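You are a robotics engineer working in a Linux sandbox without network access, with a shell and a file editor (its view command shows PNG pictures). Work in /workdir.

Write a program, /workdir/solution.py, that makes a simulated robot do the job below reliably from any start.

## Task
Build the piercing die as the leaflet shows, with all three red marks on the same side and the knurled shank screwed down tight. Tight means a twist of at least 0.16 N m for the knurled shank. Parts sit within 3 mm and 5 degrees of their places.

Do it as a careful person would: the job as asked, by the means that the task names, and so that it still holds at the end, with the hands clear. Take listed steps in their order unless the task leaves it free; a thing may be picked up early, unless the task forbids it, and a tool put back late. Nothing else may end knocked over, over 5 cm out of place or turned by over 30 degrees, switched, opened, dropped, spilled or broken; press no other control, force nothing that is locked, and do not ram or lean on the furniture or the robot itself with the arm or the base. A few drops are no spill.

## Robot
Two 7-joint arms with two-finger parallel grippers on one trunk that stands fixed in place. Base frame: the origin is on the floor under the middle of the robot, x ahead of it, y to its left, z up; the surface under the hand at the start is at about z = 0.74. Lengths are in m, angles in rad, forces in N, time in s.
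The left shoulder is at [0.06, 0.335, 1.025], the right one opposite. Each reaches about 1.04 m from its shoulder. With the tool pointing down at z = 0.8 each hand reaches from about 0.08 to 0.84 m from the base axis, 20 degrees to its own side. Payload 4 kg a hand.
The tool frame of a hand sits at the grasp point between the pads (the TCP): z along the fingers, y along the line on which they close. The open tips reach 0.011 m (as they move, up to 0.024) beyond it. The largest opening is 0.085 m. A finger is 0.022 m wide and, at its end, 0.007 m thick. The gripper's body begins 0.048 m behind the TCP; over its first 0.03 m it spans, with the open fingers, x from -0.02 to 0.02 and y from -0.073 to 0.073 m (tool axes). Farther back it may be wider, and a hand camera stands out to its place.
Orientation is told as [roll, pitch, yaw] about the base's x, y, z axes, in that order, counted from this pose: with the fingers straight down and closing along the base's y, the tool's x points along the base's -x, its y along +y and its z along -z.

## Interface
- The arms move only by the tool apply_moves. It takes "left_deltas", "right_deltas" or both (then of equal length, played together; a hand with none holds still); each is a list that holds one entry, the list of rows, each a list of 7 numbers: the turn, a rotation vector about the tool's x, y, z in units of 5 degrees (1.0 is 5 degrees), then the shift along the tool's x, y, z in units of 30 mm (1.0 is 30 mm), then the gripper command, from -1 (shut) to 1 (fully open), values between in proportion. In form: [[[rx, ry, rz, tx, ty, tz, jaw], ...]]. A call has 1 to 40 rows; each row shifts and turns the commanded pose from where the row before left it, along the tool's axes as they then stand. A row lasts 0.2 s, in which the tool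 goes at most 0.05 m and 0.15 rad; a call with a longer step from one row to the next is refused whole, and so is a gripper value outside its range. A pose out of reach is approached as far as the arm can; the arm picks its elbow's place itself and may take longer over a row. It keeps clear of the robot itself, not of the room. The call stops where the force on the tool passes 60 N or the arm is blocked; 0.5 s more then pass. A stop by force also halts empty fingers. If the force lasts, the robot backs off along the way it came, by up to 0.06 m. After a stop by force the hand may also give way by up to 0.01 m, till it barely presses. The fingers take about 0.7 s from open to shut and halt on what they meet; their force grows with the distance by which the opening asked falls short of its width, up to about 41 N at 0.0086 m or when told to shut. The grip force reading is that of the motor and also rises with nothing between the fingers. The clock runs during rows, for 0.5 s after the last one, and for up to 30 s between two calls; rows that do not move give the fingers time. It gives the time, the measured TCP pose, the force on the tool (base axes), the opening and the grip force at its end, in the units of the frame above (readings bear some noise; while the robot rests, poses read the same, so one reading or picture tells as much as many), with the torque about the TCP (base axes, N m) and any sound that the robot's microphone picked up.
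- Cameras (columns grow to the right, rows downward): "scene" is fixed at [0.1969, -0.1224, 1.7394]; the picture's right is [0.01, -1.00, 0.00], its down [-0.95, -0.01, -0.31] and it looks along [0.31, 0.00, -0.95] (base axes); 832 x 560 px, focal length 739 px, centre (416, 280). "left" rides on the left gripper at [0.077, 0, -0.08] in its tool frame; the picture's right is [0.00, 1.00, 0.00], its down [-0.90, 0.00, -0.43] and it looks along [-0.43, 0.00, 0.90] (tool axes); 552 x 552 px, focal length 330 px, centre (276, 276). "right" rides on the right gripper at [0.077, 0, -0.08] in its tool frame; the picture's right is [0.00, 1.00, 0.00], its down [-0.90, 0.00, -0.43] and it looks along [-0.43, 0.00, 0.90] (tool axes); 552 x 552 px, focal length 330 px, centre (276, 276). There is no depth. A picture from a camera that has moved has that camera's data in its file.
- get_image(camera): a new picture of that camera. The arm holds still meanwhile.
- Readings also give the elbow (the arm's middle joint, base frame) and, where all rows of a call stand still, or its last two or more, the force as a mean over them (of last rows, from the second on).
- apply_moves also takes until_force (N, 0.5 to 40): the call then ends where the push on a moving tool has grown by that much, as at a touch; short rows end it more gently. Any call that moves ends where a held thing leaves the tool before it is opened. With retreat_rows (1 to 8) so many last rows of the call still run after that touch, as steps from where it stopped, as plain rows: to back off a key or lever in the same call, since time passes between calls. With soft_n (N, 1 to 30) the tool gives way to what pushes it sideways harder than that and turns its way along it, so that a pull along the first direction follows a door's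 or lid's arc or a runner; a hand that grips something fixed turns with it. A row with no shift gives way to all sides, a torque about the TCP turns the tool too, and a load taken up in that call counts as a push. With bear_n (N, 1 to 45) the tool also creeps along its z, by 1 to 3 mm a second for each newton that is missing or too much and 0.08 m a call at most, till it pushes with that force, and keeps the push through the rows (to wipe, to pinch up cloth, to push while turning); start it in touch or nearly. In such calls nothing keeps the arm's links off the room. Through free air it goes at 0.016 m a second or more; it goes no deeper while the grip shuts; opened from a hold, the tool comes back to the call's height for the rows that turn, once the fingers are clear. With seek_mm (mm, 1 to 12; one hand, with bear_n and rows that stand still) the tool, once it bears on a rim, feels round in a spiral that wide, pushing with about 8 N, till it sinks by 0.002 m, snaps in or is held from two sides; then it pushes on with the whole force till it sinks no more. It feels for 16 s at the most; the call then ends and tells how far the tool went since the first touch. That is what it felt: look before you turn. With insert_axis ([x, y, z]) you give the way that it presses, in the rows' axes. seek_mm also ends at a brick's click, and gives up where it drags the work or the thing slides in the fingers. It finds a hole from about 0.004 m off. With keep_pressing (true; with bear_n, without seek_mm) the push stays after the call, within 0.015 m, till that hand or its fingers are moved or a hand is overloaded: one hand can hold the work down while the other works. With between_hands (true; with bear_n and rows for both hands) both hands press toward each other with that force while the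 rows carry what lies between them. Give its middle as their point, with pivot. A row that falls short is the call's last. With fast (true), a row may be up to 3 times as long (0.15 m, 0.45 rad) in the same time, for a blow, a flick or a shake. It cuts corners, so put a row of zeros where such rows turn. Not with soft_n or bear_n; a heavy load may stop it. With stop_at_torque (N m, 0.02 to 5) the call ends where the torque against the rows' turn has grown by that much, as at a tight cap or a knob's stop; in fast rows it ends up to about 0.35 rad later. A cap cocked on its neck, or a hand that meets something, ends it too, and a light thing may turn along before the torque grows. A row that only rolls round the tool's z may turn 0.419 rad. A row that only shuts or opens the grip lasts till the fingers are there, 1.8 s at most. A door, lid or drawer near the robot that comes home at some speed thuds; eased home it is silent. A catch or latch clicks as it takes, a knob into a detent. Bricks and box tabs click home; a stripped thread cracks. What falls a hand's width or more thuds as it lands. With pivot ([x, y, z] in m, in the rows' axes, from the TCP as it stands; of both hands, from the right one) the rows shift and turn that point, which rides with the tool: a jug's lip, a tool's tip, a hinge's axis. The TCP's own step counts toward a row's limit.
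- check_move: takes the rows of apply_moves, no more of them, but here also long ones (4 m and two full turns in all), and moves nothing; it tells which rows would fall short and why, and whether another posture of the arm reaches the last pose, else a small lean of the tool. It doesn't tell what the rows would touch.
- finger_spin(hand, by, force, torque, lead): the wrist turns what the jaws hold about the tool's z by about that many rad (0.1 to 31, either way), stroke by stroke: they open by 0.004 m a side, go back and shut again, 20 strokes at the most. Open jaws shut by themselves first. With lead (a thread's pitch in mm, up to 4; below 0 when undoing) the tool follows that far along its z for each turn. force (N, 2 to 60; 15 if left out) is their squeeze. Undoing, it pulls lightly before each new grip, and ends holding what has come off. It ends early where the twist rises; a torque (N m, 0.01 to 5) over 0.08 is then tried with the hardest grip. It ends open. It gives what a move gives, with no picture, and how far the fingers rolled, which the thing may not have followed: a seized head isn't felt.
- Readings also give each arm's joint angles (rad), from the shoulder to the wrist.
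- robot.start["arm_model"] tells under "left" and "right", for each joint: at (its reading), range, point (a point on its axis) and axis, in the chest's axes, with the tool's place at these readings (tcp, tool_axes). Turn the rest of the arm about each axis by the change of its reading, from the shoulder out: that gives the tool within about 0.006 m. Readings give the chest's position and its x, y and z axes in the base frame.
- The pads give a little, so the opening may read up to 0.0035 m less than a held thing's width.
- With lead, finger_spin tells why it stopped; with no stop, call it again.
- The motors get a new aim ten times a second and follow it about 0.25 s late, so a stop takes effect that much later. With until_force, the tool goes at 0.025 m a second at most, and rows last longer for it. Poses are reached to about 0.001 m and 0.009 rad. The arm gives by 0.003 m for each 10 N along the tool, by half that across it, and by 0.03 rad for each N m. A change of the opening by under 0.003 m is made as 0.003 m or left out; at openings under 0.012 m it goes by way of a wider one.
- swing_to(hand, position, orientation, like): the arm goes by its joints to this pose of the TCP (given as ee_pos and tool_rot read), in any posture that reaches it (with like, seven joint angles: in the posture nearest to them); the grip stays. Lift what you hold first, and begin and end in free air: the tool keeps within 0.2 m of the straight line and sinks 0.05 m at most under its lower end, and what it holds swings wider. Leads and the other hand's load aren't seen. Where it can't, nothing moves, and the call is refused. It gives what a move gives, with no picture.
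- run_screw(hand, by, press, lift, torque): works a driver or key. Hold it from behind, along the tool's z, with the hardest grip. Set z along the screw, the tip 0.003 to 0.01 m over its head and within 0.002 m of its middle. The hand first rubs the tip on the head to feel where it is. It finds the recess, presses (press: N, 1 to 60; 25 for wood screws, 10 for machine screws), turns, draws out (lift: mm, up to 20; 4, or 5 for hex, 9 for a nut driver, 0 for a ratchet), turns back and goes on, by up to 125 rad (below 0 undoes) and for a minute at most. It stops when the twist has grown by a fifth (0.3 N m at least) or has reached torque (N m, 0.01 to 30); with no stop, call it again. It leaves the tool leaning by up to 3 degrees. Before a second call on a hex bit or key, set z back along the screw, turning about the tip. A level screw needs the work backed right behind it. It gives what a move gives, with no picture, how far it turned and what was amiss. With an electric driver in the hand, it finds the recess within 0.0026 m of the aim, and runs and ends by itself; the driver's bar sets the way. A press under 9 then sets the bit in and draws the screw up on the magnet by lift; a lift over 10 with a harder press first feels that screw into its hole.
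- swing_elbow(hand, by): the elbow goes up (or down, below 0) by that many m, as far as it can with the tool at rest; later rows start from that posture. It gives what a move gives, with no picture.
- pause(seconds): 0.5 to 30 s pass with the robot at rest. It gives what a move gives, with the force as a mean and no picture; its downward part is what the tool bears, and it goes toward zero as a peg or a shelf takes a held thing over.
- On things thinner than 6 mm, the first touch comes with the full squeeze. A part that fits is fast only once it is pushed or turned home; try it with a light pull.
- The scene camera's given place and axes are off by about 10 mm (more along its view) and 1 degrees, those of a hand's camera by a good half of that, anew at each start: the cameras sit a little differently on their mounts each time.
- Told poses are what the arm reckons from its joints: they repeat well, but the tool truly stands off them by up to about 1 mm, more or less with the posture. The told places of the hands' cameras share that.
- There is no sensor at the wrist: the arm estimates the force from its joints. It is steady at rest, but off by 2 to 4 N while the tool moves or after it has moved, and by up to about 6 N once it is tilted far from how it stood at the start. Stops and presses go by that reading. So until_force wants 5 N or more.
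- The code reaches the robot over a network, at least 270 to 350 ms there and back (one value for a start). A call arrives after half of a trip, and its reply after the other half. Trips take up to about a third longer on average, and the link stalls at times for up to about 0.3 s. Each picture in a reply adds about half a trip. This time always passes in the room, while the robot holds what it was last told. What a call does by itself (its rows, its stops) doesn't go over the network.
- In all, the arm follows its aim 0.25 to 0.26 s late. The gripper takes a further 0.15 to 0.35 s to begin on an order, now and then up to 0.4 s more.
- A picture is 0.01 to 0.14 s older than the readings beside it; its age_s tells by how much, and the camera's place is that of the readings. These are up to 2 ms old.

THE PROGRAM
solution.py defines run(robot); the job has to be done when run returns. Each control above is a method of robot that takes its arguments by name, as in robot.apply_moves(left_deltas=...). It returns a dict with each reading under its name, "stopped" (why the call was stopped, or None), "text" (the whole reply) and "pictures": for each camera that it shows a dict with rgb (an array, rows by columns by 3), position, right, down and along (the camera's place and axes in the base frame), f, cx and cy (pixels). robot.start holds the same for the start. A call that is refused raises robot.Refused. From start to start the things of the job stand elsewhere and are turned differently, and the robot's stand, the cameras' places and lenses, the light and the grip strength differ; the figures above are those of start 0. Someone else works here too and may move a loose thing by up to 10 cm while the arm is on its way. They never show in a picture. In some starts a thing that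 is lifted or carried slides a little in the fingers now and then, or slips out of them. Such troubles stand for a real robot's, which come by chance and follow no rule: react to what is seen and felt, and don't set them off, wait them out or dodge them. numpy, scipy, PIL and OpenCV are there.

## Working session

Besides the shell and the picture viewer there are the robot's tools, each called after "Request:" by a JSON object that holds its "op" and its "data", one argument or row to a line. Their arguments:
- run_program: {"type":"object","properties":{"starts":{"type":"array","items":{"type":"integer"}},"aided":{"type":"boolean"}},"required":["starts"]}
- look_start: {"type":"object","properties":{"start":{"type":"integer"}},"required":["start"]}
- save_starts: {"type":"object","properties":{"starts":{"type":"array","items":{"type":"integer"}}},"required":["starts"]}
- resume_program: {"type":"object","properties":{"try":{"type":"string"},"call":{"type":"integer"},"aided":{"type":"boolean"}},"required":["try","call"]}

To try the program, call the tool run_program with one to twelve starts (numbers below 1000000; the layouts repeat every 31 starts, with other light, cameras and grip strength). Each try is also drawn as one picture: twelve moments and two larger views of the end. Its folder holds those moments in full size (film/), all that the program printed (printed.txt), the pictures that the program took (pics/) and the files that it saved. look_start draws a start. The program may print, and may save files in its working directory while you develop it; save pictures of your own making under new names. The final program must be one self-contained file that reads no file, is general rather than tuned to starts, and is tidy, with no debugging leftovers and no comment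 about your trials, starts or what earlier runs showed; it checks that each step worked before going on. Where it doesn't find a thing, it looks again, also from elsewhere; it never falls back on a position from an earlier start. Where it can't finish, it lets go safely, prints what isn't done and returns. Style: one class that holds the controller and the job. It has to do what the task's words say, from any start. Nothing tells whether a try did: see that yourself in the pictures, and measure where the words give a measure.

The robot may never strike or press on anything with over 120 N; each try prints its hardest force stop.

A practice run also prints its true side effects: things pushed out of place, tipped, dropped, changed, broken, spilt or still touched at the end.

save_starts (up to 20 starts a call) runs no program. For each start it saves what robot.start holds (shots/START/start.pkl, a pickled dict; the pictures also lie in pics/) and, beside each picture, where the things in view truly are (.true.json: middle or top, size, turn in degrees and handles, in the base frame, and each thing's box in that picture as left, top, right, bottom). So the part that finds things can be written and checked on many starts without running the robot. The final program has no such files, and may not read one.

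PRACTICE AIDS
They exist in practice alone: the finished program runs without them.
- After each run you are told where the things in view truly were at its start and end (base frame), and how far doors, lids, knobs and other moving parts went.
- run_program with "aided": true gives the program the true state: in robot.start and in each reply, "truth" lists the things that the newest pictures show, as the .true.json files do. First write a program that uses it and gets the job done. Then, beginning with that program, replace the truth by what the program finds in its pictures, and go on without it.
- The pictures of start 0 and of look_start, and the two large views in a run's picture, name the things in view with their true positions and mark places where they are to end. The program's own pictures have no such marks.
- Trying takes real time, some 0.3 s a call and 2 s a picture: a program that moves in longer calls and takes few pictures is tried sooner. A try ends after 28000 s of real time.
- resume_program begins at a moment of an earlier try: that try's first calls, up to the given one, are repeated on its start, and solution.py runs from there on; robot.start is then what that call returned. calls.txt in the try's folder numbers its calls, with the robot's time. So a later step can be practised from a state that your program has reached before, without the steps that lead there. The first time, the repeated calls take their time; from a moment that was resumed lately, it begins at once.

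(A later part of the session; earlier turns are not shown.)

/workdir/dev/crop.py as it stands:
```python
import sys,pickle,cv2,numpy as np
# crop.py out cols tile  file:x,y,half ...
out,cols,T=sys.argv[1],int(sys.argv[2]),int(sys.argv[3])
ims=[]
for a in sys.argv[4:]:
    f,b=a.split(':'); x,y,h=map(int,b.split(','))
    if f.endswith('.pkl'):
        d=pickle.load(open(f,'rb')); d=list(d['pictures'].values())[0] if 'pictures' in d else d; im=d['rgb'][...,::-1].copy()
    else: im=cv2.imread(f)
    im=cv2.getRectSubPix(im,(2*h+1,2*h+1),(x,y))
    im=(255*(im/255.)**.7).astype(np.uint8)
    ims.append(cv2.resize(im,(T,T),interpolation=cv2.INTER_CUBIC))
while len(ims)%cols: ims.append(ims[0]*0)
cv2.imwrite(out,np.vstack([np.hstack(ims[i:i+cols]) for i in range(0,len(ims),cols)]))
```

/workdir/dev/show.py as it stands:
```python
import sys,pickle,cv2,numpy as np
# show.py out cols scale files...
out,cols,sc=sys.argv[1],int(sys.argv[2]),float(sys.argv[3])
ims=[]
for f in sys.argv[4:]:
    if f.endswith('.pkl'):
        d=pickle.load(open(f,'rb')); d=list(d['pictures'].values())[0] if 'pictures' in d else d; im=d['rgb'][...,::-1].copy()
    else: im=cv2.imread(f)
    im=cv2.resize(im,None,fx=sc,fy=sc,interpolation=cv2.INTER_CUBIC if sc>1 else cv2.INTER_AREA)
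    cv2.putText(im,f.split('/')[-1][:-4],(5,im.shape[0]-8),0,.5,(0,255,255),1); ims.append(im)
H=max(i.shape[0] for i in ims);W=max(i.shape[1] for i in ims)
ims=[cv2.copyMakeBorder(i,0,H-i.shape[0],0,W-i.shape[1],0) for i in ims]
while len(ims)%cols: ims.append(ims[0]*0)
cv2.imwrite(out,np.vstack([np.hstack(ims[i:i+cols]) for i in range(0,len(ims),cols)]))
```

View /workdir/dev/a.png

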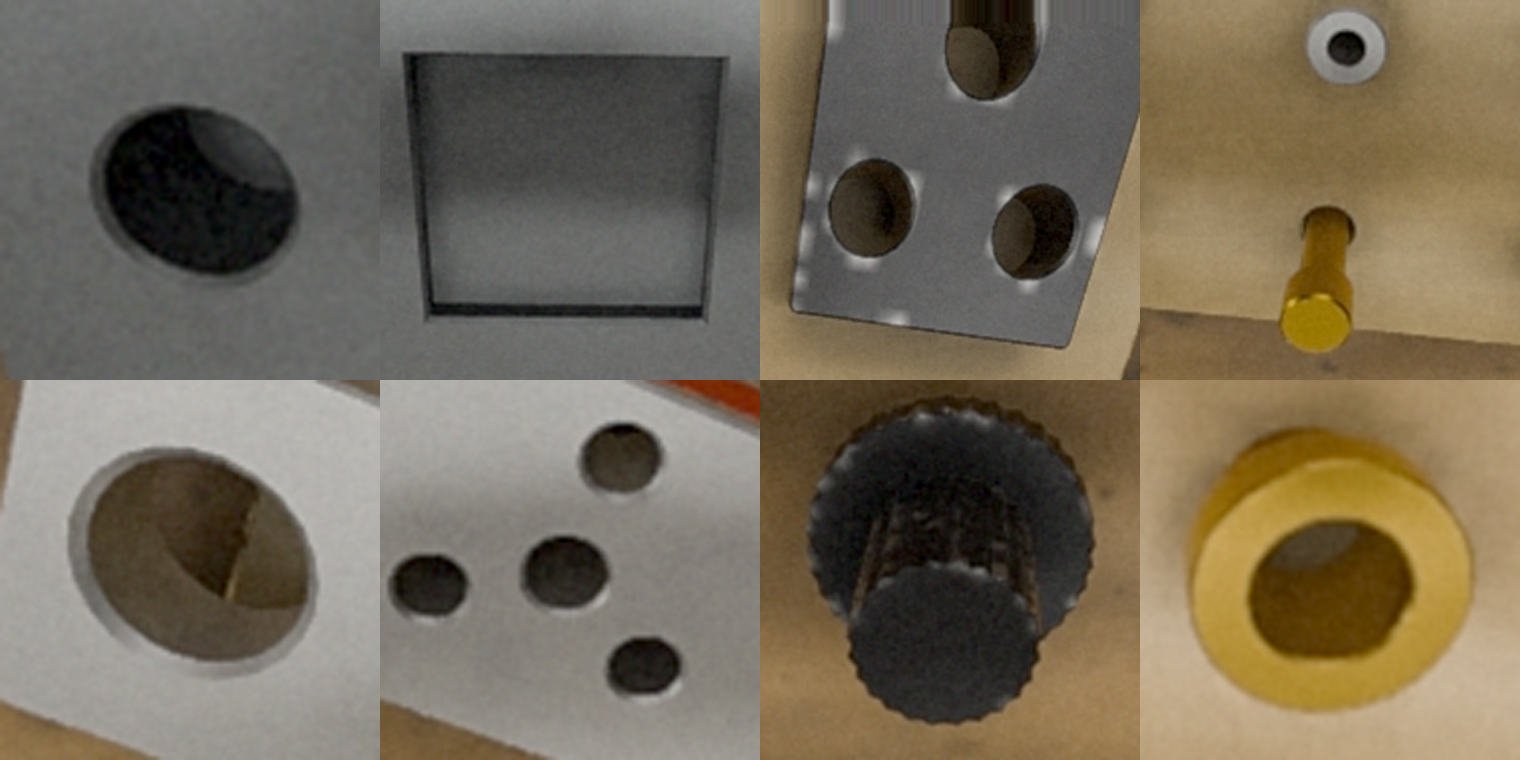

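```bash
cd /workdir; cat > dev/geo.py <<'E'
import numpy as np,cv2,pickle,glob
from scipy.spatial.transform import Rotation as Rot
from scipy.optimize import least_squares
def load(f):
    d=pickle.load(open(f,'rb')); (k,v),=d['pictures'].items(); v=dict(v); v['cam']=k
    v['A']=Rot.from_matrix(np.c_[v['right'],v['down'],v['along']]).as_matrix()
    v['img']=cv2.GaussianBlur(v['rgb'].astype(np.float32),(0,0),.7); v['name']=f
    return v
def cam(v,m):
    return v['position']+v['A']@m[:3], v['A']@Rot.from_rotvec(m[3:6]).as_matrix()
def proj(v,P,m=np.zeros(8)):
    e,A=cam(v,m); c=(P-e)@A; u=c[...,:2]/c[...,2:]
    u=u*(1+m[6]+m[7]*(u**2).sum(-1,keepdims=True))
    return u*v['f']+[v['cx']-.5,v['cy']-.5]
def back(v,u,z,m=np.zeros(8)):
    e,A=cam(v,m); d=A@[(u[0]+.5-v['cx'])/v['f'],(u[1]+.5-v['cy'])/v['f'],1]; return e+d*(z-e[2])/d[2]
def circ(x,y,z,r,n=24):
    a=np.arange(n)*2*np.pi/n
    return np.c_[x+r*np.cos(a),y+r*np.sin(a),z+0*a,-np.sin(a),np.cos(a),0*a]
def line(a,b,n=12):
    a,b=np.array(a,float),np.array(b,float); t=(np.arange(n)+.5)[:,None]/n
    return np.c_[a+t*(b-a),np.tile((b-a)/np.linalg.norm(b-a),(n,1))]
def rect(a,b,z,c,n=12):
    return np.vstack([line((s*a,-b+c,z),(s*a,b-c,z),n) for s in(1,-1)]+[line((-a+c,s*b,z),(a-c,s*b,z),n) for s in(1,-1)])
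def place(E,x,y,z,yaw):
    R=Rot.from_euler('z',yaw).as_matrix(); return np.c_[E[:,:3]@R.T+[x,y,z],E[:,3:]@R.T]
def fingers(u): return (u[:,1]>340)&(abs(u[:,0]-262)>112)
def search(v,E,m,w):
    u=proj(v,E[:,:3],m); t=proj(v,E[:,:3]+1e-4*E[:,3:],m)-u; t/=np.linalg.norm(t,axis=1)[:,None]; n=np.c_[-t[:,1],t[:,0]]
    s=np.arange(-w-1,w+1.01,.25); pr=0
    for o in(-1,0,1):
        q=(u[:,None]+s[None,:,None]*n[:,None]+o*t[:,None]).astype(np.float32)
        pr=pr+cv2.remap(v['img'],q[...,0],q[...,1],cv2.INTER_CUBIC)/3
    g=np.linalg.norm(pr[:,4:]-pr[:,:-4],axis=2); s=s[2:-2]
    k=g[:,1:-1].argmax(1)+1; i=np.arange(len(k)); a,b,c=g[i,k-1],g[i,k],g[i,k+1]
    ok=(b>=a)&(b>=c)&(b>5)&(u.min(1)>6)&(u.max(1)<545)&~fingers(u)
    d=s[k]+.25*.5*(a-c)/np.minimum(a-2*b+c,-1e-6)
    return ok,u+n*d[:,None],n
if __name__=='__main__':
    R='runs/003_start0/'
    v=load(R+'p0.pkl')
    for z in(.764,.77):
      for u in [(131,286),(395,289),(204,235),(324,237),(212,332),(316,334),(265,182),(265,368),(68,260),(455,260)]: print(z,u,back(v,u,z).round(4))
    v=load(R+'p1.pkl')
    for u in [(326,94),(408,106),(386,17),(285,146),(425,165)]: print(u,back(v,u,.784).round(4))
    v=load(R+'p5.pkl')
    for u in [(123,243),(385,345),(264,298),(279,268),(228,301),(285,323)]: print(u,back(v,u,.78).round(4))
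E
python3 dev/geo.py; grep -o '"name": "lower die shoe[^}]*' shots/11/pics/000_scene.true.json; grep -ho '"name": "[a-z ]*"' shots/*/pics/*.true.json | sort | uniq -c
```

```text
0.764 (131, 286) [ 0.5328 -0.1778  0.764 ]
0.764 (395, 289) [ 0.534  -0.0381  0.764 ]
0.764 (204, 235) [ 0.5044 -0.1367  0.764 ]
0.764 (324, 237) [ 0.5052 -0.0777  0.764 ]
0.764 (212, 332) [ 0.562  -0.1374  0.764 ]
0.764 (316, 334) [ 0.5632 -0.0783  0.764 ]
0.764 (265, 182) [ 0.4789 -0.1065  0.764 ]
0.764 (265, 368) [ 0.5881 -0.1076  0.764 ]
0.764 (68, 260) [ 0.518  -0.2071  0.764 ]
0.764 (455, 260) [ 0.5172 -0.0103  0.764 ]
0.77 (131, 286) [ 0.5297 -0.1749  0.77  ]
0.77 (395, 289) [ 0.5309 -0.0406  0.77  ]
0.77 (204, 235) [ 0.5024 -0.1354  0.77  ]
0.77 (324, 237) [ 0.5032 -0.0786  0.77  ]
0.77 (212, 332) [ 0.5578 -0.136   0.77  ]
0.77 (316, 334) [ 0.5589 -0.0792  0.77  ]
0.77 (265, 182) [ 0.4778 -0.1063  0.77  ]
0.77 (265, 368) [ 0.5828 -0.1074  0.77  ]
0.77 (68, 260) [ 0.5155 -0.203   0.77  ]
0.77 (455, 260) [ 0.5147 -0.0138  0.77  ]
(326, 94) [ 0.4658 -0.2833  0.784 ]
(408, 106) [ 0.4698 -0.2532  0.784 ]
(386, 17) [ 0.4436 -0.2648  0.784 ]
(285, 146) [ 0.4832 -0.2979  0.784 ]
(425, 165) [ 0.4904 -0.2431  0.784 ]
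(123, 243) [ 0.6405 -0.1203  0.78  ]
(385, 345) [0.6961 0.0044 0.78  ]
(264, 298) [ 0.6684 -0.0579  0.78  ]
(279, 268) [ 0.6525 -0.0508  0.78  ]
(228, 301) [ 0.6701 -0.0754  0.78  ]
(285, 323) [ 0.6827 -0.0476  0.78  ]
"name": "lower die shoe", "centre": [0.58, -0.05, 0.754], "size": [0.184, 0.104, 0.028], "yaw": -90.0, "tilt": 0, "foot_top_z": [0.74, 0.768], "box": [374, 238, 488, 367]
     93 "name": "die block"
    279 "name": "die insert"
    186 "name": "die spring"
    186 "name": "guide bush"
    186 "name": "guide pillar"
     93 "name": "knurled shank"
      3 "name": "lower die shoe"
    279 "name": "piercing punch"
     57 "name": "pillar board"
     33 "name": "punch board"
     93 "name": "upper die shoe"
```

```bash
cd /workdir; cat > dev/ba.py <<'E'
import sys; sys.path.insert(0,'dev')
from geo import *
V=[load(f) for f in sorted(glob.glob('runs/004_start0/c??.pkl'))+sorted(glob.glob('runs/003_start0/p?.pkl'))]
P=dict(lx=.531,ly=-.1075,lz=.768,lw=0.,ux=.668,uy=-.0575,uz=.78,uw=-.41,bx=.46,by=-.267,bz=.784,bw=-.125,
 la=.052,lb=.092,lh=.064,lr=.0105,lc=.001,pk=.0275,pc=.001,ua=.027,ub=.088,uh=.064,ur=.0145,uc=.001,cr=.0052,cc=.001,pr=.0048,pR=.0165,ba=.027,br=.0074,bc=.001,bR=.0165)
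for h in 'RL':
    for i in range(8): P[h+str(i)]=0.
P['R0']=.006
def model(p):
    L=np.vstack([rect(p['la'],p['lb'],0,.012),rect(p['pk'],p['pk'],-p['pc'],.004,8)]+[circ(0,s*p['lh'],-p['lc'],p['lr']) for s in(1,-1)])
    tri=[(-1,0),(.5,.866),(.5,-.866)]
    U=np.vstack([rect(p['ua'],p['ub'],0,.01),circ(0,0,-p['cc'],p['cr'],16)]+[circ(0,s*p['uh'],-p['uc'],p['ur']) for s in(1,-1)]+[circ(a*p['pR'],b*p['pR'],-p['cc'],p['pr'],16) for a,b in tri])
    B=np.vstack([rect(p['ba'],p['ba'],0,.004,8)]+[circ(a*p['bR'],b*p['bR'],-p['bc'],p['br'],16) for a,b in tri])
    return np.vstack([place(M,*[p[k+c] for c in 'xyzw']) for M,k in((L,'l'),(U,'u'),(B,'b'))])
def mt(p,v): return np.array([p[v['cam'][0].upper()+str(i)] for i in range(8)])
def fit(keys,w,VV):
    E=model(P); obs=[search(v,E,mt(P,v),w) for v in VV]
    def res(x):
        p={**P,**dict(zip(keys,x))}; E=model(p)
        return np.concatenate([((proj(v,E[:,:3],mt(p,v))-u)*n).sum(1)[ok] for v,(ok,u,n) in zip(VV,obs)])
    r=least_squares(res,[P[k] for k in keys],loss='cauchy',f_scale=max(.3,w/6),x_scale=1e-3)
    P.update(zip(keys,r.x)); print(w,len(r.fun),np.median(abs(r.fun)).round(3))
    i=0;o=[]
    for ok,_,_ in obs: o.append(np.median(abs(r.fun[i:i+ok.sum()]))); i+=ok.sum()
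    return np.round(o,2)
pose=[a+b for a in 'lub' for b in 'xyw']
RV=[v for v in V if v['cam']=='right'];LV=[v for v in V if v['cam']=='left']
for w in(20,12,8,5,3,2): o=fit(pose+['R%d'%i for i in range(6)],w,RV)
print(o,{k:round(P[k]*1e3,2) for k in P if k in pose or k[0]=='R'})
dims=[k for k in P if k[0] not in 'RL' and k not in pose]
for w in(3,2,1.5): o=fit(pose+dims+['R%d'%i for i in range(6)],w,RV)
print(o,{k:float(round(P[k]*1e3,2)) for k in P})
P0=dict(P)
for w in(1.5,): o=fit(pose+dims+['R%d'%i for i in range(8)],w,RV)
print(o,{k:float(round(P[k]*1e3,2)) for k in P})
for w in(25,20,12,8,5,3,2): o=fit(['L%d'%i for i in range(6)],w,LV)
for w in(2,1.5): o=fit(pose+['lz','uz','bz']+['L%d'%i for i in range(8)],w,LV)
print(o,{k:float(round(P[k]*1e3,2)) for k in P if k in pose+['lz','uz','bz'] or k[0]=='L'})
pickle.dump(P,open('dev/ba.pkl','wb'))
E
python3 dev/ba.py 2>&1 | sed 's/np.float64//g'
```

```text
numpy/_core/fromnumeric.py:3860: RuntimeWarning: Mean of empty slice.
  return _methods._mean(a, axis=axis, dtype=dtype,
numpy/_core/_methods.py:144: RuntimeWarning: invalid value encountered in scalar divide
  ret = ret.dtype.type(ret / rcount)
20 2938 1.995
12 2997 1.218
8 2988 1.123
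5 2953 1.013
3 2745 0.85
2 2459 0.666
[0.71 0.65 0.56 0.85 0.69 0.62 0.65 0.56 0.62 1.03 0.55 0.69 0.81  nan
 0.72 0.78] {'lx': (530.31), 'ly': (-101.62), 'lw': (-0.16), 'ux': (667.95), 'uy': (-50.95), 'uw': (-418.28), 'bx': (461.14), 'by': (-262.41), 'bw': (-120.93), 'R0': (5.6), 'R1': (-0.09), 'R2': (4.76), 'R3': (3.4), 'R4': (6.19), 'R5': (-7.75), 'R6': 0.0, 'R7': 0.0}
3 2678 0.417
2 2883 0.357
1.5 2820 0.334
[0.35 0.34 0.44 0.24 0.48 0.23 0.38 0.27 0.32 0.49 0.24 0.29 0.6   nan
 0.39 0.27] {'lx': 531.05, 'ly': -100.96, 'lz': 768.16, 'lw': -1.24, 'ux': 667.65, 'uy': -51.02, 'uz': 779.7, 'uw': -406.89, 'bx': 461.15, 'by': -262.39, 'bz': 784.3, 'bw': -123.0, 'la': 51.16, 'lb': 91.21, 'lh': 66.01, 'lr': 10.21, 'lc': 1.35, 'pk': 27.87, 'pc': 1.91, 'ua': 27.18, 'ub': 87.97, 'uh': 65.94, 'ur': 12.48, 'uc': 0.81, 'cr': 5.03, 'cc': -0.03, 'pr': 4.4, 'pR': 17.0, 'ba': 26.68, 'br': 7.58, 'bc': 0.04, 'bR': 17.03, 'R0': 5.71, 'R1': 0.31, 'R2': 4.56, 'R3': 4.53, 'R4': 5.22, 'R5': -8.48, 'R6': 0.0, 'R7': 0.0, 'L0': 0.0, 'L1': 0.0, 'L2': 0.0, 'L3': 0.0, 'L4': 0.0, 'L5': 0.0, 'L6': 0.0, 'L7': 0.0}
1.5 2813 0.331
[0.33 0.36 0.46 0.21 0.45 0.24 0.38 0.28 0.32 0.48 0.25 0.22 0.57  nan
 0.26 0.25] {'lx': 531.05, 'ly': -100.95, 'lz': 768.2, 'lw': -1.34, 'ux': 667.7, 'uy': -51.04, 'uz': 779.7, 'uw': -407.26, 'bx': 461.17, 'by': -262.37, 'bz': 784.23, 'bw': -122.46, 'la': 51.17, 'lb': 91.22, 'lh': 66.05, 'lr': 10.21, 'lc': 1.38, 'pk': 27.89, 'pc': 1.91, 'ua': 27.15, 'ub': 87.98, 'uh': 65.97, 'ur': 12.48, 'uc': 0.79, 'cr': 5.03, 'cc': 0.01, 'pr': 4.4, 'pR': 17.0, 'ba': 26.77, 'br': 7.6, 'bc': -0.0, 'bR': 17.01, 'R0': 5.73, 'R1': 0.31, 'R2': 4.24, 'R3': 4.39, 'R4': 5.09, 'R5': -8.24, 'R6': 1.1, 'R7': 1.92, 'L0': 0.0, 'L1': 0.0, 'L2': 0.0, 'L3': 0.0, 'L4': 0.0, 'L5': 0.0, 'L6': 0.0, 'L7': 0.0}
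25 2344 1.139
20 2325 0.866
12 2328 0.748
8 2329 0.692
5 2337 0.654
3 2301 0.631
2 2277 0.595
2 2285 0.376
1.5 2270 0.362
[0.35 0.38 0.36 0.35 0.4  0.36 0.33 0.31 0.41 0.34] {'lx': 530.09, 'ly': -100.56, 'lz': 768.27, 'lw': 5.98, 'ux': 666.49, 'uy': -49.6, 'uz': 779.57, 'uw': -401.52, 'bx': 461.9, 'by': -263.34, 'bz': 783.44, 'bw': -114.29, 'L0': -1.32, 'L1': 0.7, 'L2': 9.05, 'L3': -3.66, 'L4': 3.96, 'L5': -7.81, 'L6': -1.54, 'L7': 1.6}
```

```bash
cd /workdir
cat > dev/col.py <<'E'
import pickle,numpy as np,cv2
ims=[]
for s in range(0,31):
    d=pickle.load(open(f'shots/{s}/start.pkl','rb'))
    o=[]
    for c in('left','right','scene'):
        im=cv2.GaussianBlur(d['pictures'][c]['rgb'].astype(np.float32),(0,0),1)+8
        L=np.log(im); a=L[...,0]-L[...,2]; g=L[...,1]-(L[...,0]+L[...,2])/2
        w=a>.4; n=(abs(a)<.35)&(im.mean(2)>110)
        o+=[np.median(a[w]),np.median(g[w]),np.median(im.mean(2)[w])/100,np.median(a[n]),np.median(g[n])]
        if c!='scene' and s in(1,2,3,6,8,9,10,11,23,25): ims.append(cv2.resize(d['pictures'][c]['rgb'][...,::-1],(330,330),interpolation=cv2.INTER_AREA))
    if s%2==0: print(s,' '.join('%5.2f'%x for x in o),d['pictures']['left']['f'],d['pictures']['scene']['f'],d['left_ee_pos'],d['right_ee_pos'])
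cv2.imwrite('dev/a.png',np.vstack([np.hstack(ims[i:i+5]) for i in range(0,20,5)]))
E
python3 dev/col.py
```

```text
0  0.77  0.08  0.96  0.11  0.00  0.70  0.09  1.00  0.10  0.01  0.67  0.08  0.96  0.05  0.00 330.0 739.1 [0.5285, 0.1257, 1.0245] [0.4714, -0.2724, 1.0829]
2  0.56  0.06  1.25  0.31  0.03  0.69  0.09  1.06  0.10  0.01  0.59  0.12  0.96 -0.03  0.03 330.0 769.3 [0.4633, 0.5794, 1.0709] [0.5253, -0.3429, 1.0194]
4  0.75  0.09  0.97  0.16  0.03  0.61  0.06  1.21  0.04  0.00  0.68  0.09  1.05  0.07  0.01 330.0 631.0 [0.433, 0.1545, 1.0784] [0.4643, -0.2828, 1.0885]
6  0.59  0.09  1.25  0.05  0.02  0.61  0.07  1.24  0.09  0.01  0.65  0.10  1.08  0.06  0.02 330.0 621.9 [0.4685, 0.2754, 1.075] [0.5162, -0.1679, 1.0302]
8  0.64  0.04  1.32  0.14 -0.01  0.58  0.04  1.35  0.11 -0.00  0.56  0.07  1.19  0.03  0.01 330.0 552.1 [0.4813, 0.2513, 1.0851] [0.5202, -0.158, 0.9854]
10  0.59  0.07  1.08  0.08  0.01  0.54  0.08  1.05  0.23  0.05  0.58  0.10  0.83 -0.02  0.02 330.0 769.3 [0.5301, 0.1199, 0.9901] [0.5342, -0.3287, 1.0109]
12  0.68  0.09  1.01  0.08  0.01  0.63  0.07  1.14  0.07  0.01  0.62  0.08  1.05  0.05  0.01 330.0 453.6 [0.5074, 0.1938, 1.0532] [0.5131, -0.1796, 1.0406]
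14  0.49  0.07  1.00  0.27  0.03  0.50  0.03  1.07  0.26 -0.01  0.51  0.04  0.87 -0.01 -0.01 330.0 569.2 [0.4518, 0.086, 1.0363] [0.4616, -0.2873, 1.0856]
16  0.55  0.09  1.06 -0.02  0.02  0.55  0.08  1.21  0.06  0.02  0.67  0.08  1.12  0.07  0.01 330.0 769.3 [0.5011, 0.2114, 1.0192] [0.4312, -0.1592, 1.0792]
18  0.60  0.07  0.98  0.04 -0.00  0.56  0.08  1.02  0.03  0.01  0.70  0.09  1.02  0.07  0.01 330.0 769.3 [0.4351, 0.1494, 1.0643] [0.5035, -0.205, 1.0185]
20  0.54  0.09  0.96  0.02  0.03  0.53  0.07  0.98  0.05  0.01  0.58  0.08  0.97  0.02  0.01 330.0 696.6 [0.4929, 0.2296, 1.039] [0.5084, -0.1933, 1.0258]
22  0.71  0.09  0.98  0.11  0.01  0.74  0.08  1.11  0.17  0.01  0.70  0.10  0.97  0.06  0.02 330.0 646.7 [0.4435, 0.122, 1.0834] [0.4506, -0.3036, 1.0292]
24  0.60  0.09  0.96  0.04  0.02  0.56  0.07  1.16  0.20  0.04  0.53  0.05  1.14  0.05 -0.00 330.0 687.1 [0.4534, 0.0775, 1.0859] [0.5215, -0.3496, 1.0228]
26  0.59  0.07  1.17  0.05  0.01  0.52  0.09  1.37  0.24  0.04  0.64  0.09  1.20  0.06  0.01 330.0 549.6 [0.4434, 0.122, 1.0718] [0.4085, -0.2097, 1.0823]
28  0.62  0.08  0.98  0.08  0.01  0.65  0.06  1.15  0.16  0.00  0.64  0.10  1.12  0.06  0.02 330.0 683.9 [0.4767, 0.2615, 1.0209] [0.4378, -0.1388, 1.045]
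30  0.58  0.07  1.39  0.09  0.01  0.53  0.05  1.24  0.25  0.02  0.64  0.08  1.21  0.07  0.01 330.0 716.9 [0.4511, 0.0881, 1.0382] [0.4701, -0.2728, 1.0307]
```

View /workdir/dev/a.png

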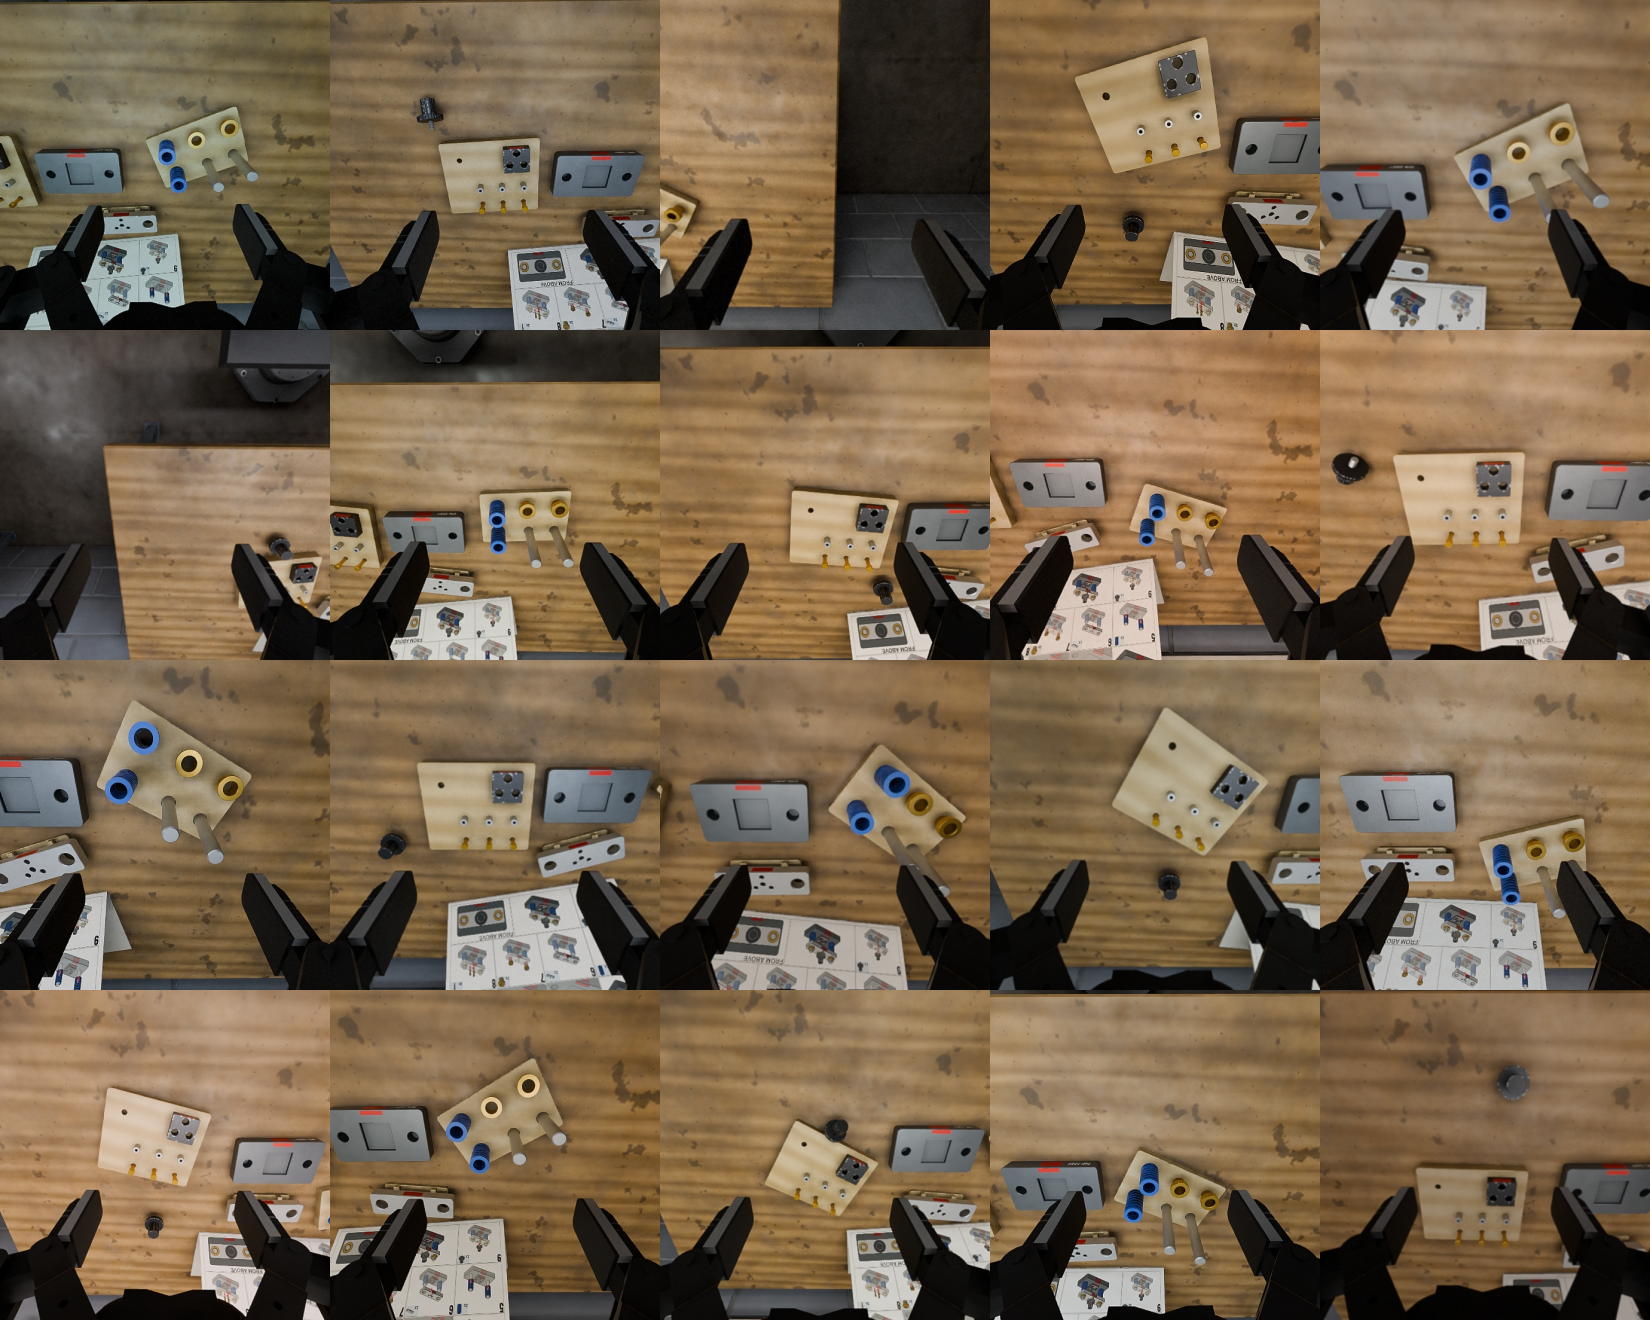

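```bash
cd /workdir; cat > dev/parts0.py <<'E'
import sys; sys.path.insert(0,'dev')
from geo import *
import json
P=pickle.load(open('dev/ba.pkl','rb'))
T=json.load(open('shots/0/pics/000_scene.true.json'))['things']
R='runs/003_start0/'
cfg={'guide pillar':(.0098,.0015,['q0']),'die spring':(.0165,0,['q0','q1']),'guide bush':(.0175,0,['q0','q1']),'die insert':(.007,0,['p1','p4']),'piercing punch':(.0062,0.0005,['p1','p4']),'knurled shank':(.014,0,['p3'])}
for t in T:
    if t['name'] not in cfg: continue
    r,dz,fs=cfg[t['name']]; V=[load(R+f+'.pkl') for f in fs]; m=np.array([P[V[0]['cam'][0].upper()+str(i)] for i in range(8)])
    x=np.array([*t['centre'][:2],r]); z=t['foot_top_z'][1]-dz
    for w in(5,3,2):
        obs=[search(v,circ(x[0],x[1],z,x[2],48),m,w) for v in V]
        x=least_squares(lambda x:np.concatenate([((proj(v,circ(x[0],x[1],z,x[2],48)[:,:3],m)-u)*n).sum(1)[ok] for v,(ok,u,n) in zip(V,obs)]),x,loss='cauchy',f_scale=.5,x_scale=1e-3).x
    print(t['name'],t['centre'],x.round(4))
# board-relative layout and told mounts
acc={}
for s in range(31):
    T=json.load(open(f'shots/{s}/pics/000_scene.true.json'))['things']; b=T[-1]
    a=np.radians(b['yaw']+90); Rz=np.array([[np.cos(a),-np.sin(a)],[np.sin(a),np.cos(a)]])
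    idx={'pillar board':range(6),'punch board':range(6,13)}.get(b['name'],[])
    for i in idx: acc.setdefault((i,T[i]['name']),[]).append([*(Rz.T@(np.array(T[i]['centre'][:2])-b['centre'][:2])*1e3),T[i]['yaw']-b['yaw']])
    if s<8:
        d=pickle.load(open(f'shots/{s}/start.pkl','rb')); p=d['pictures']['right']; Rt=Rot.from_euler('xyz',d['right_tool_rot']).as_matrix()@np.diag([-1,1,-1])
        print(s,((p['position']-d['right_ee_pos'])@Rt).round(4),(p['along']@Rt).round(3),(p['right']@Rt).round(3),p['f'])
for k,v in sorted(acc.items()): print(k,np.mean(v,0).round(1),np.std(v,0).round(1))
E
python3 dev/parts0.py
```

```text
guide pillar [0.497, 0.197, 0.806] [0.4964 0.1967 0.0098]
die spring [0.473, 0.067, 0.789] [0.4736 0.067  0.0171]
guide bush [0.43, 0.209, 0.774] [0.4288 0.2088 0.0179]
guide pillar [0.486, 0.138, 0.806] [0.4861 0.1375 0.0097]
die spring [0.406, 0.079, 0.789] [0.4065 0.0788 0.017 ]
guide bush [0.418, 0.142, 0.774] [0.4176 0.1419 0.0175]
die insert [0.528, -0.255, 0.774] [ 0.5286 -0.2556  0.0063]
piercing punch [0.576, -0.26, 0.77] [ 0.5764 -0.2613  0.0065]
die insert [0.522, -0.302, 0.774] [ 0.5228 -0.3033  0.0064]
piercing punch [0.57, -0.308, 0.77] [ 0.5706 -0.3092  0.0065]
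die insert [0.516, -0.35, 0.774] [ 0.5169 -0.351   0.0063]
piercing punch [0.564, -0.356, 0.77] [ 0.5647 -0.3569  0.0065]
knurled shank [0.511, -0.51, 0.769] [ 0.5114 -0.5115  0.0137]
0 [ 0.0773 -0.0011 -0.0785] [-0.431  0.001  0.902] [ 0.001  1.    -0.001] 330.0
1 [ 0.0771 -0.0008 -0.0786] [-0.43   0.001  0.903] [ 0.001  1.    -0.   ] 330.0
2 [ 0.0769 -0.0007 -0.0784] [-0.431 -0.001  0.902] [0.    1.    0.001] 330.0
3 [ 0.0769 -0.0008 -0.0786] [-0.43  -0.     0.903] [-0.001  1.     0.   ] 330.0
4 [ 0.0768 -0.0011 -0.0786] [-0.432  0.001  0.902] [ 0.001  1.    -0.001] 330.0
5 [ 0.0769 -0.001  -0.0786] [-0.429  0.003  0.903] [ 0.001  1.    -0.003] 330.0
6 [ 0.0767 -0.001  -0.0785] [-0.43   0.     0.903] [-0.001  1.    -0.001] 330.0
7 [ 0.077  -0.001  -0.0786] [-0.43  -0.     0.903] [-0.001  1.    -0.   ] 330.0
(0, 'guide pillar') [34.2 70.1  0. ] [0.6 0.4 0. ]
(1, 'die spring') [ 33.9 -61.9   0. ] [0.6 0.4 0. ]
(2, 'guide bush') [-33.7  70.1   0. ] [0.5 0.5 0. ]
(3, 'guide pillar') [34.  10.1  0. ] [0.4 0.4 0. ]
(4, 'die spring') [-34.  -61.9   0. ] [0.6 0.4 0. ]
(5, 'guide bush') [-33.9   2.2   0. ] [0.5 0.4 0. ]
(6, 'die block') [-49.9  54.9   0. ] [0.5 0.4 0. ]
(7, 'die insert') [16.1 70.1  0. ] [0.4 0.3 0. ]
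(8, 'piercing punch') [63.9 70.1  0. ] [0.5 0.5 0. ]
(9, 'die insert') [16.2 22.   0. ] [0.3 0.4 0. ]
(10, 'piercing punch') [64.2 22.1  0. ] [0.4 0.4 0. ]
(11, 'die insert') [ 16.2 -25.9   0. ] [0.4 0.4 0. ]
(12, 'piercing punch') [ 64.3 -25.9   0. ] [0.3 0.5 0. ]
```

```bash
cd /workdir
cat > dev/base2.py <<'E'
import numpy as np, cv2, pickle
from scipy.spatial.transform import Rotation as Rot
DOWN=np.diag([-1.,1.,-1.])
def rpy(r): return Rot.from_euler('xyz',r).as_matrix()@DOWN
def tip(w): return .011+np.sqrt(.0572**2-(w/2-.0054)**2)-.0438
class Base:
    def __init__(s,robot):
        s.robot=robot; s.r=robot.start; s.jaw={h:min(1,s.r[h+'_width']/.0425-1) for h in('left','right')}; s.aim={h:s.pose(h) for h in('left','right')}
    def pose(s,h): return np.array(s.r[h+'_ee_pos']),rpy(s.r[h+'_tool_rot'])
    def log(s,h,tag):
        q,Q=s.pose(h); p,R=s.aim[h]
        ex=[l for l in s.r['text'].split('\n') if not l.startswith(('left','right','chest','t:'))]
        print(tag,h[0],s.r['t'],'z %.4f'%q[2],'err',np.round((q-p)*1e3,1),np.round(Rot.from_matrix(Q@R.T).as_rotvec()*1e3).astype(int),'F',s.r[h+'_wrist_force'],'w',s.r[h+'_width'],s.r[h+'_finger_force'],s.r['stopped'] or '',ex or '')
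    def move(s,h,p=None,R=None,w=None,step=.04,hold=0,tag='',**kw):
        p0,R0=s.aim[h]
        p=p0 if p is None else np.array(p,float); R=R0 if R is None else R
        if w is not None: s.jaw[h]=float(np.clip(w/.0425-1,-1,1))
        rv=Rot.from_matrix(R0.T@R).as_rotvec()
        n=int(max(1,np.ceil(np.linalg.norm(p-p0)/step),np.ceil(np.linalg.norm(rv)/.14)))
        out=[];Rc=R0
        for i in range(n):
            out.append([*(rv/n/np.radians(5)),*(Rc.T@(p-p0)/n/.03),s.jaw[h]])
            Rc=Rc@Rot.from_rotvec(rv/n).as_matrix()
        out+=[[0]*6+[s.jaw[h]]]*hold
        s.r=s.robot.apply_moves(**{h+'_deltas':[[list(map(float,o)) for o in out]]},**kw)
        s.aim[h]=(p,R)
        if tag or s.r['stopped']: s.log(h,tag)
        if s.r['stopped'] or 'bear_n' in kw: s.aim[h]=s.pose(h)
        elif not kw:
            q,Q=s.pose(h); s.aim[h]=(p+.4*(q-p),Rot.from_rotvec(.3*Rot.from_matrix(Q@R.T).as_rotvec()).as_matrix()@R)
        return s.r
    def up(s,h,z,**kw): return s.move(h,[*s.aim[h][0][:2],z],**kw)
    def pic(s,c,name):
        r=s.robot.get_image(camera=c); r['state']=s.r
        pickle.dump(r,open(name+'.pkl','wb'))
        return r
    def truth(s,r,name): print('   TRUTH',[(t['centre'],t['tilt'],t['yaw']) for t in r['truth'] if name in t['name']])
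E
cat dev/base2.py > solution.py; cat >> solution.py <<'E'
def run(robot):
    b=Base(robot)
    def pp(h,name,src,ztip,w,yaw,dst,dz0,dz1,yaw2,high,n,side=False):
        z=ztip+tip(w)
        b.move(h,[*src,high],rpy([0,0,yaw]),w=min(.085,w+.02)); b.move(h,[*src,z+.02]); b.move(h,[*src,z],rpy([0,0,yaw]),tag=n+' at')
        b.move(h,w=0,tag='shut'); b.up(h,z+.03,step=.01,hold=3,tag='lift'); b.up(h,high)
        if side:
            b.move(h,[.47,-.12,1.0],rpy([0,0,-1.57])); b.move('left',[.5,.05,.97],rpy([-1.5,0,0])); b.pic('left',n+'_side'); b.move('left',[.45,.3,1.0],rpy([0,0,0]))
        b.move(h,[*dst,high],rpy([0,0,yaw2])); b.move(h,[*dst,z+dz0+.015],rpy([0,0,yaw2])); b.move(h,[*dst,z+dz0+.004],rpy([0,0,yaw2]),tag='hover')
        b.truth(b.pic(h,n+'_hover'),name)
        b.up(h,z+dz1,step=.003,until_force=8,tag='down')
        if b.pose(h)[0][2]>z+dz0-.003:
            b.move(h,bear_n=10,seek_mm=4,hold=2,tag='seek')
            b.up(h,z+dz1,step=.003,until_force=8,tag='down')
        b.move(h,hold=2,tag='rest',until_force=30)
        b.move(h,w=w+.008,tag='open'); b.up(h,z+dz0+.02,tag='up'); b.truth(b.pic(h,n+'_done'),name); b.up(h,high)
    b.move('left',[.45,.3,1.0],rpy([0,0,0]))
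    C=np.array([.53105,-.10095]); tri=[np.array(t)*.017 for t in[(.5,.866),(.5,-.866),(-1,0)]]
    pp('right','block',(.4612,-.2624),.773,.054,-.1225,C,.004,-.008,0,.87,'block')
    for i,p in enumerate([(.5286,-.2556),(.5228,-.3033),(.5169,-.351)]):
        pp('right','insert',p,.776,.014,-.1225,C+tri[i],.02,0,0,.87,'ins%d'%i)
    b.move('right',[.45,-.4,1.0])
    L=np.array([.5301,-.1006]); hs=[L+s*np.array([-.0003,.066]) for s in(-1,1)]
    for i,p in enumerate([(.4861,.1375),(.4964,.1967)]):
        pp('left','pillar',p,.843,.02,-.17,hs[i],.024,-.006,0,.99,'pil%d'%i)
    for i,p in enumerate([(.4736,.067),(.4065,.0788)]):
        pp('left','spring',p,.803,.033,-.17,hs[i],.112,.003,0,.97,'spr%d'%i)
    b.move('left',[.45,.3,1.0])
    pp('right','upper',(.6677,-.051),.765,.054,-.407-np.pi/2,C,.112,.058,-np.pi/2,.95,'upper')
    b.move('right',[.45,-.4,1.0],rpy([0,0,0]))
    for i,p in enumerate([(.4176,.1419),(.4288,.2088)]):
        pp('left','bush',p,.781,.035,-.17,hs[i],.112,.058,0,.95,'bush%d'%i)
    b.move('left',[.45,.3,1.0])
    for i,p in enumerate([(.5764,-.2613),(.5706,-.3092),(.5647,-.3569)]):
        pp('right','piercing',p,.787,.013,-.1225,C+tri[i],.102,.055,0,.96,'pun%d'%i,side=i==0)
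    pp('right','shank',(.5114,-.5115),.778,.028,0,C,.106,.095,0,.96,'shank',side=True)
E
```

```text
(no output)
```

Request:
{"op": "run_program", "data": {
  "starts": [0],
  "aided": true
}}

```text
start 0: the program ran to its end; ended at 472 s after 255 calls; force stops 0; side effects: none; picture: runs/005_start0/film.png
truly, at the start (base frame, m): guide pillar middle [0.497, 0.197, 0.806], turned -100.0 degrees; die spring middle [0.473, 0.067, 0.789], turned -100.0 degrees; guide bush middle [0.43, 0.209, 0.774], turned -100.0 degrees; guide pillar middle [0.486, 0.138, 0.806], turned -100.0 degrees; die spring middle [0.406, 0.079, 0.789], turned -100.0 degrees; guide bush middle [0.418, 0.142, 0.774], turned -100.0 degrees; die block middle [0.461, -0.261, 0.774], turned -97.0 degrees; die insert middle [0.528, -0.255, 0.774], turned -97.0 degrees; piercing punch middle [0.576, -0.26, 0.77], turned -97.0 degrees; die insert middle [0.522, -0.302, 0.774], turned -97.0 degrees; piercing punch middle [0.57, -0.308, 0.77], turned -97.0 degrees; die insert middle [0.516, -0.35, 0.774], turned -97.0 degrees; piercing punch middle [0.564, -0.356, 0.77], turned -97.0 degrees; upper die shoe middle [0.666, -0.05, 0.77], turned -113.0 degrees; knurled shank middle [0.511, -0.51, 0.769], turned 22.0 degrees; pillar board middle [0.451, 0.134, 0.75], turned -100.0 degrees
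truly, at the end (base frame, m): guide pillar middle [0.53, -0.033, 0.808], turned -89.0 degrees; die spring middle [0.53, -0.166, 0.797], turned -90.0 degrees; guide bush middle [0.53, -0.033, 0.842], turned -90.0 degrees; guide pillar middle [0.53, -0.165, 0.808], turned -87.0 degrees; die spring middle [0.53, -0.034, 0.797], turned -90.0 degrees; guide bush middle [0.53, -0.165, 0.842], turned -90.0 degrees; die block middle [0.53, -0.1, 0.772], turned -90.0 degrees; piercing punch middle [0.538, -0.083, 0.83], turned -90.0 degrees; piercing punch middle [0.538, -0.113, 0.83], turned -90.0 degrees; die insert middle [0.513, -0.101, 0.772], turned -90.0 degrees; piercing punch middle [0.512, -0.099, 0.83], turned -90.0 degrees; upper die shoe middle [0.529, -0.098, 0.836], turned -90.0 degrees; knurled shank middle [0.529, -0.098, 0.873], turned 22.0 degrees; lower die shoe middle [0.53, -0.1, 0.754], turned -90.0 degrees; shoe rest middle [0.666, -0.05, 0.75], turned -113.0 degrees; pillar board middle [0.451, 0.134, 0.75], turned -100.0 degrees
-0.1, 0.877], 0, -90.0)]
down r 407.6 z 0.8711 err [-0.1 -0.   4.7] [-1 -1  3] F [-0.6, -0.4, 1.9] w 0.0127 40.8 stopped in row 18 (right hand): the force on the tool changed by as much as was asked; the commanded pose now lies on the row's line, as far along as the tool got ["stopped in row 18 (right hand): the force on the tool changed by as much as was asked; the commanded pose now lies on the row's line, as far along as the tool got"]
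rest r 409.1 z 0.8711 err [0.1 0.  0. ] [0 0 0] F [-0.4, -0.6, 1.3] w 0.0127 41.1  
open r 410.5 z 0.8711 err [0.1 0.  0. ] [0 0 0] F [-0.4, -0.5, 1.2] w 0.0216 0.0  
up r 411.8 z 0.9337 err [ 0.2 -0.4  0.3] [ 0 -2  0] F [0.3, 0.1, -0.7] w 0.0216 0.1  
   TRUTH [([0.539, -0.085, 0.83], 0, -90.0), ([0.539, -0.115, 0.83], 0, -90.0), ([0.513, -0.1, 0.83], 0, -90.0)]
shank at r 420.9 z 0.8014 err [-0.3 -0.6 -0.3] [2 0 2] F [0.0, -0.4, 0.3] w 0.0485 0.1  
shut r 422.5 z 0.8019 err [-0.2 -0.2  0.3] [1 0 1] F [0.1, -0.4, 0.4] w 0.0281 41.1  
lift r 424.8 z 0.8320 err [-0.  -0.4  0.3] [ 1  0 -1] F [-0.9, -1.3, -1.7] w 0.0281 40.8  
hover r 443.0 z 0.9109 err [-0.1  0.3 -0.8] [ 0  0 -3] F [1.5, -0.3, -1.1] w 0.0281 41.5  
   TRUTH [([0.531, -0.1, 0.878], 1, 22.0)]
down r 445.5 z 0.9060 err [ 0.  -0.2  9.3] [-3 -2 -2] F [0.9, -0.3, -0.4] w 0.0281 40.7 stopped in row 5 (right hand): the force on the tool changed by as much as was asked; the commanded pose now lies on the row's line, as far along as the tool got ["stopped in row 5 (right hand): the force on the tool changed by as much as was asked; the commanded pose now lies on the row's line, as far along as the tool got"]
seek r 463.0 z 0.9058 err [-1.   1.6 -0.2] [ 3  2 -6] F [-4.8, -4.9, 7.7] w 0.0281 40.9  ['the right tool went since the first touch: [-0.0011, 0.0016, -0.0002]']
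down r 464.6 z 0.9059 err [0.4 0.1 9.2] [-2 -3  0] F [-1.8, -3.0, -1.9] w 0.0281 40.8 stopped in row 4 (right hand): the force on the tool changed by as much as was asked; the commanded pose now lies on the row's line, as far along as the tool got ["stopped in row 4 (right hand): the force on the tool changed by as much as was asked; the commanded pose now lies on the row's line, as far along as the tool got"]
rest r 466.1 z 0.9059 err [0.1 0.2 0. ] [0 0 0] F [-1.9, -4.9, -1.8] w 0.0281 40.6  
open r 467.9 z 0.9058 err [-0.7  2.2 -0.1] [0 0 0] F [0.2, -1.5, 1.2] w 0.036 0.2  
up r 469.0 z 0.9278 err [-0.1  0.7  0.1] [2 1 0] F [-0.1, -0.8, -0.1] w 0.036 0.0  
   TRUTH [([0.529, -0.098, 0.873], 0, 22.0)]
```

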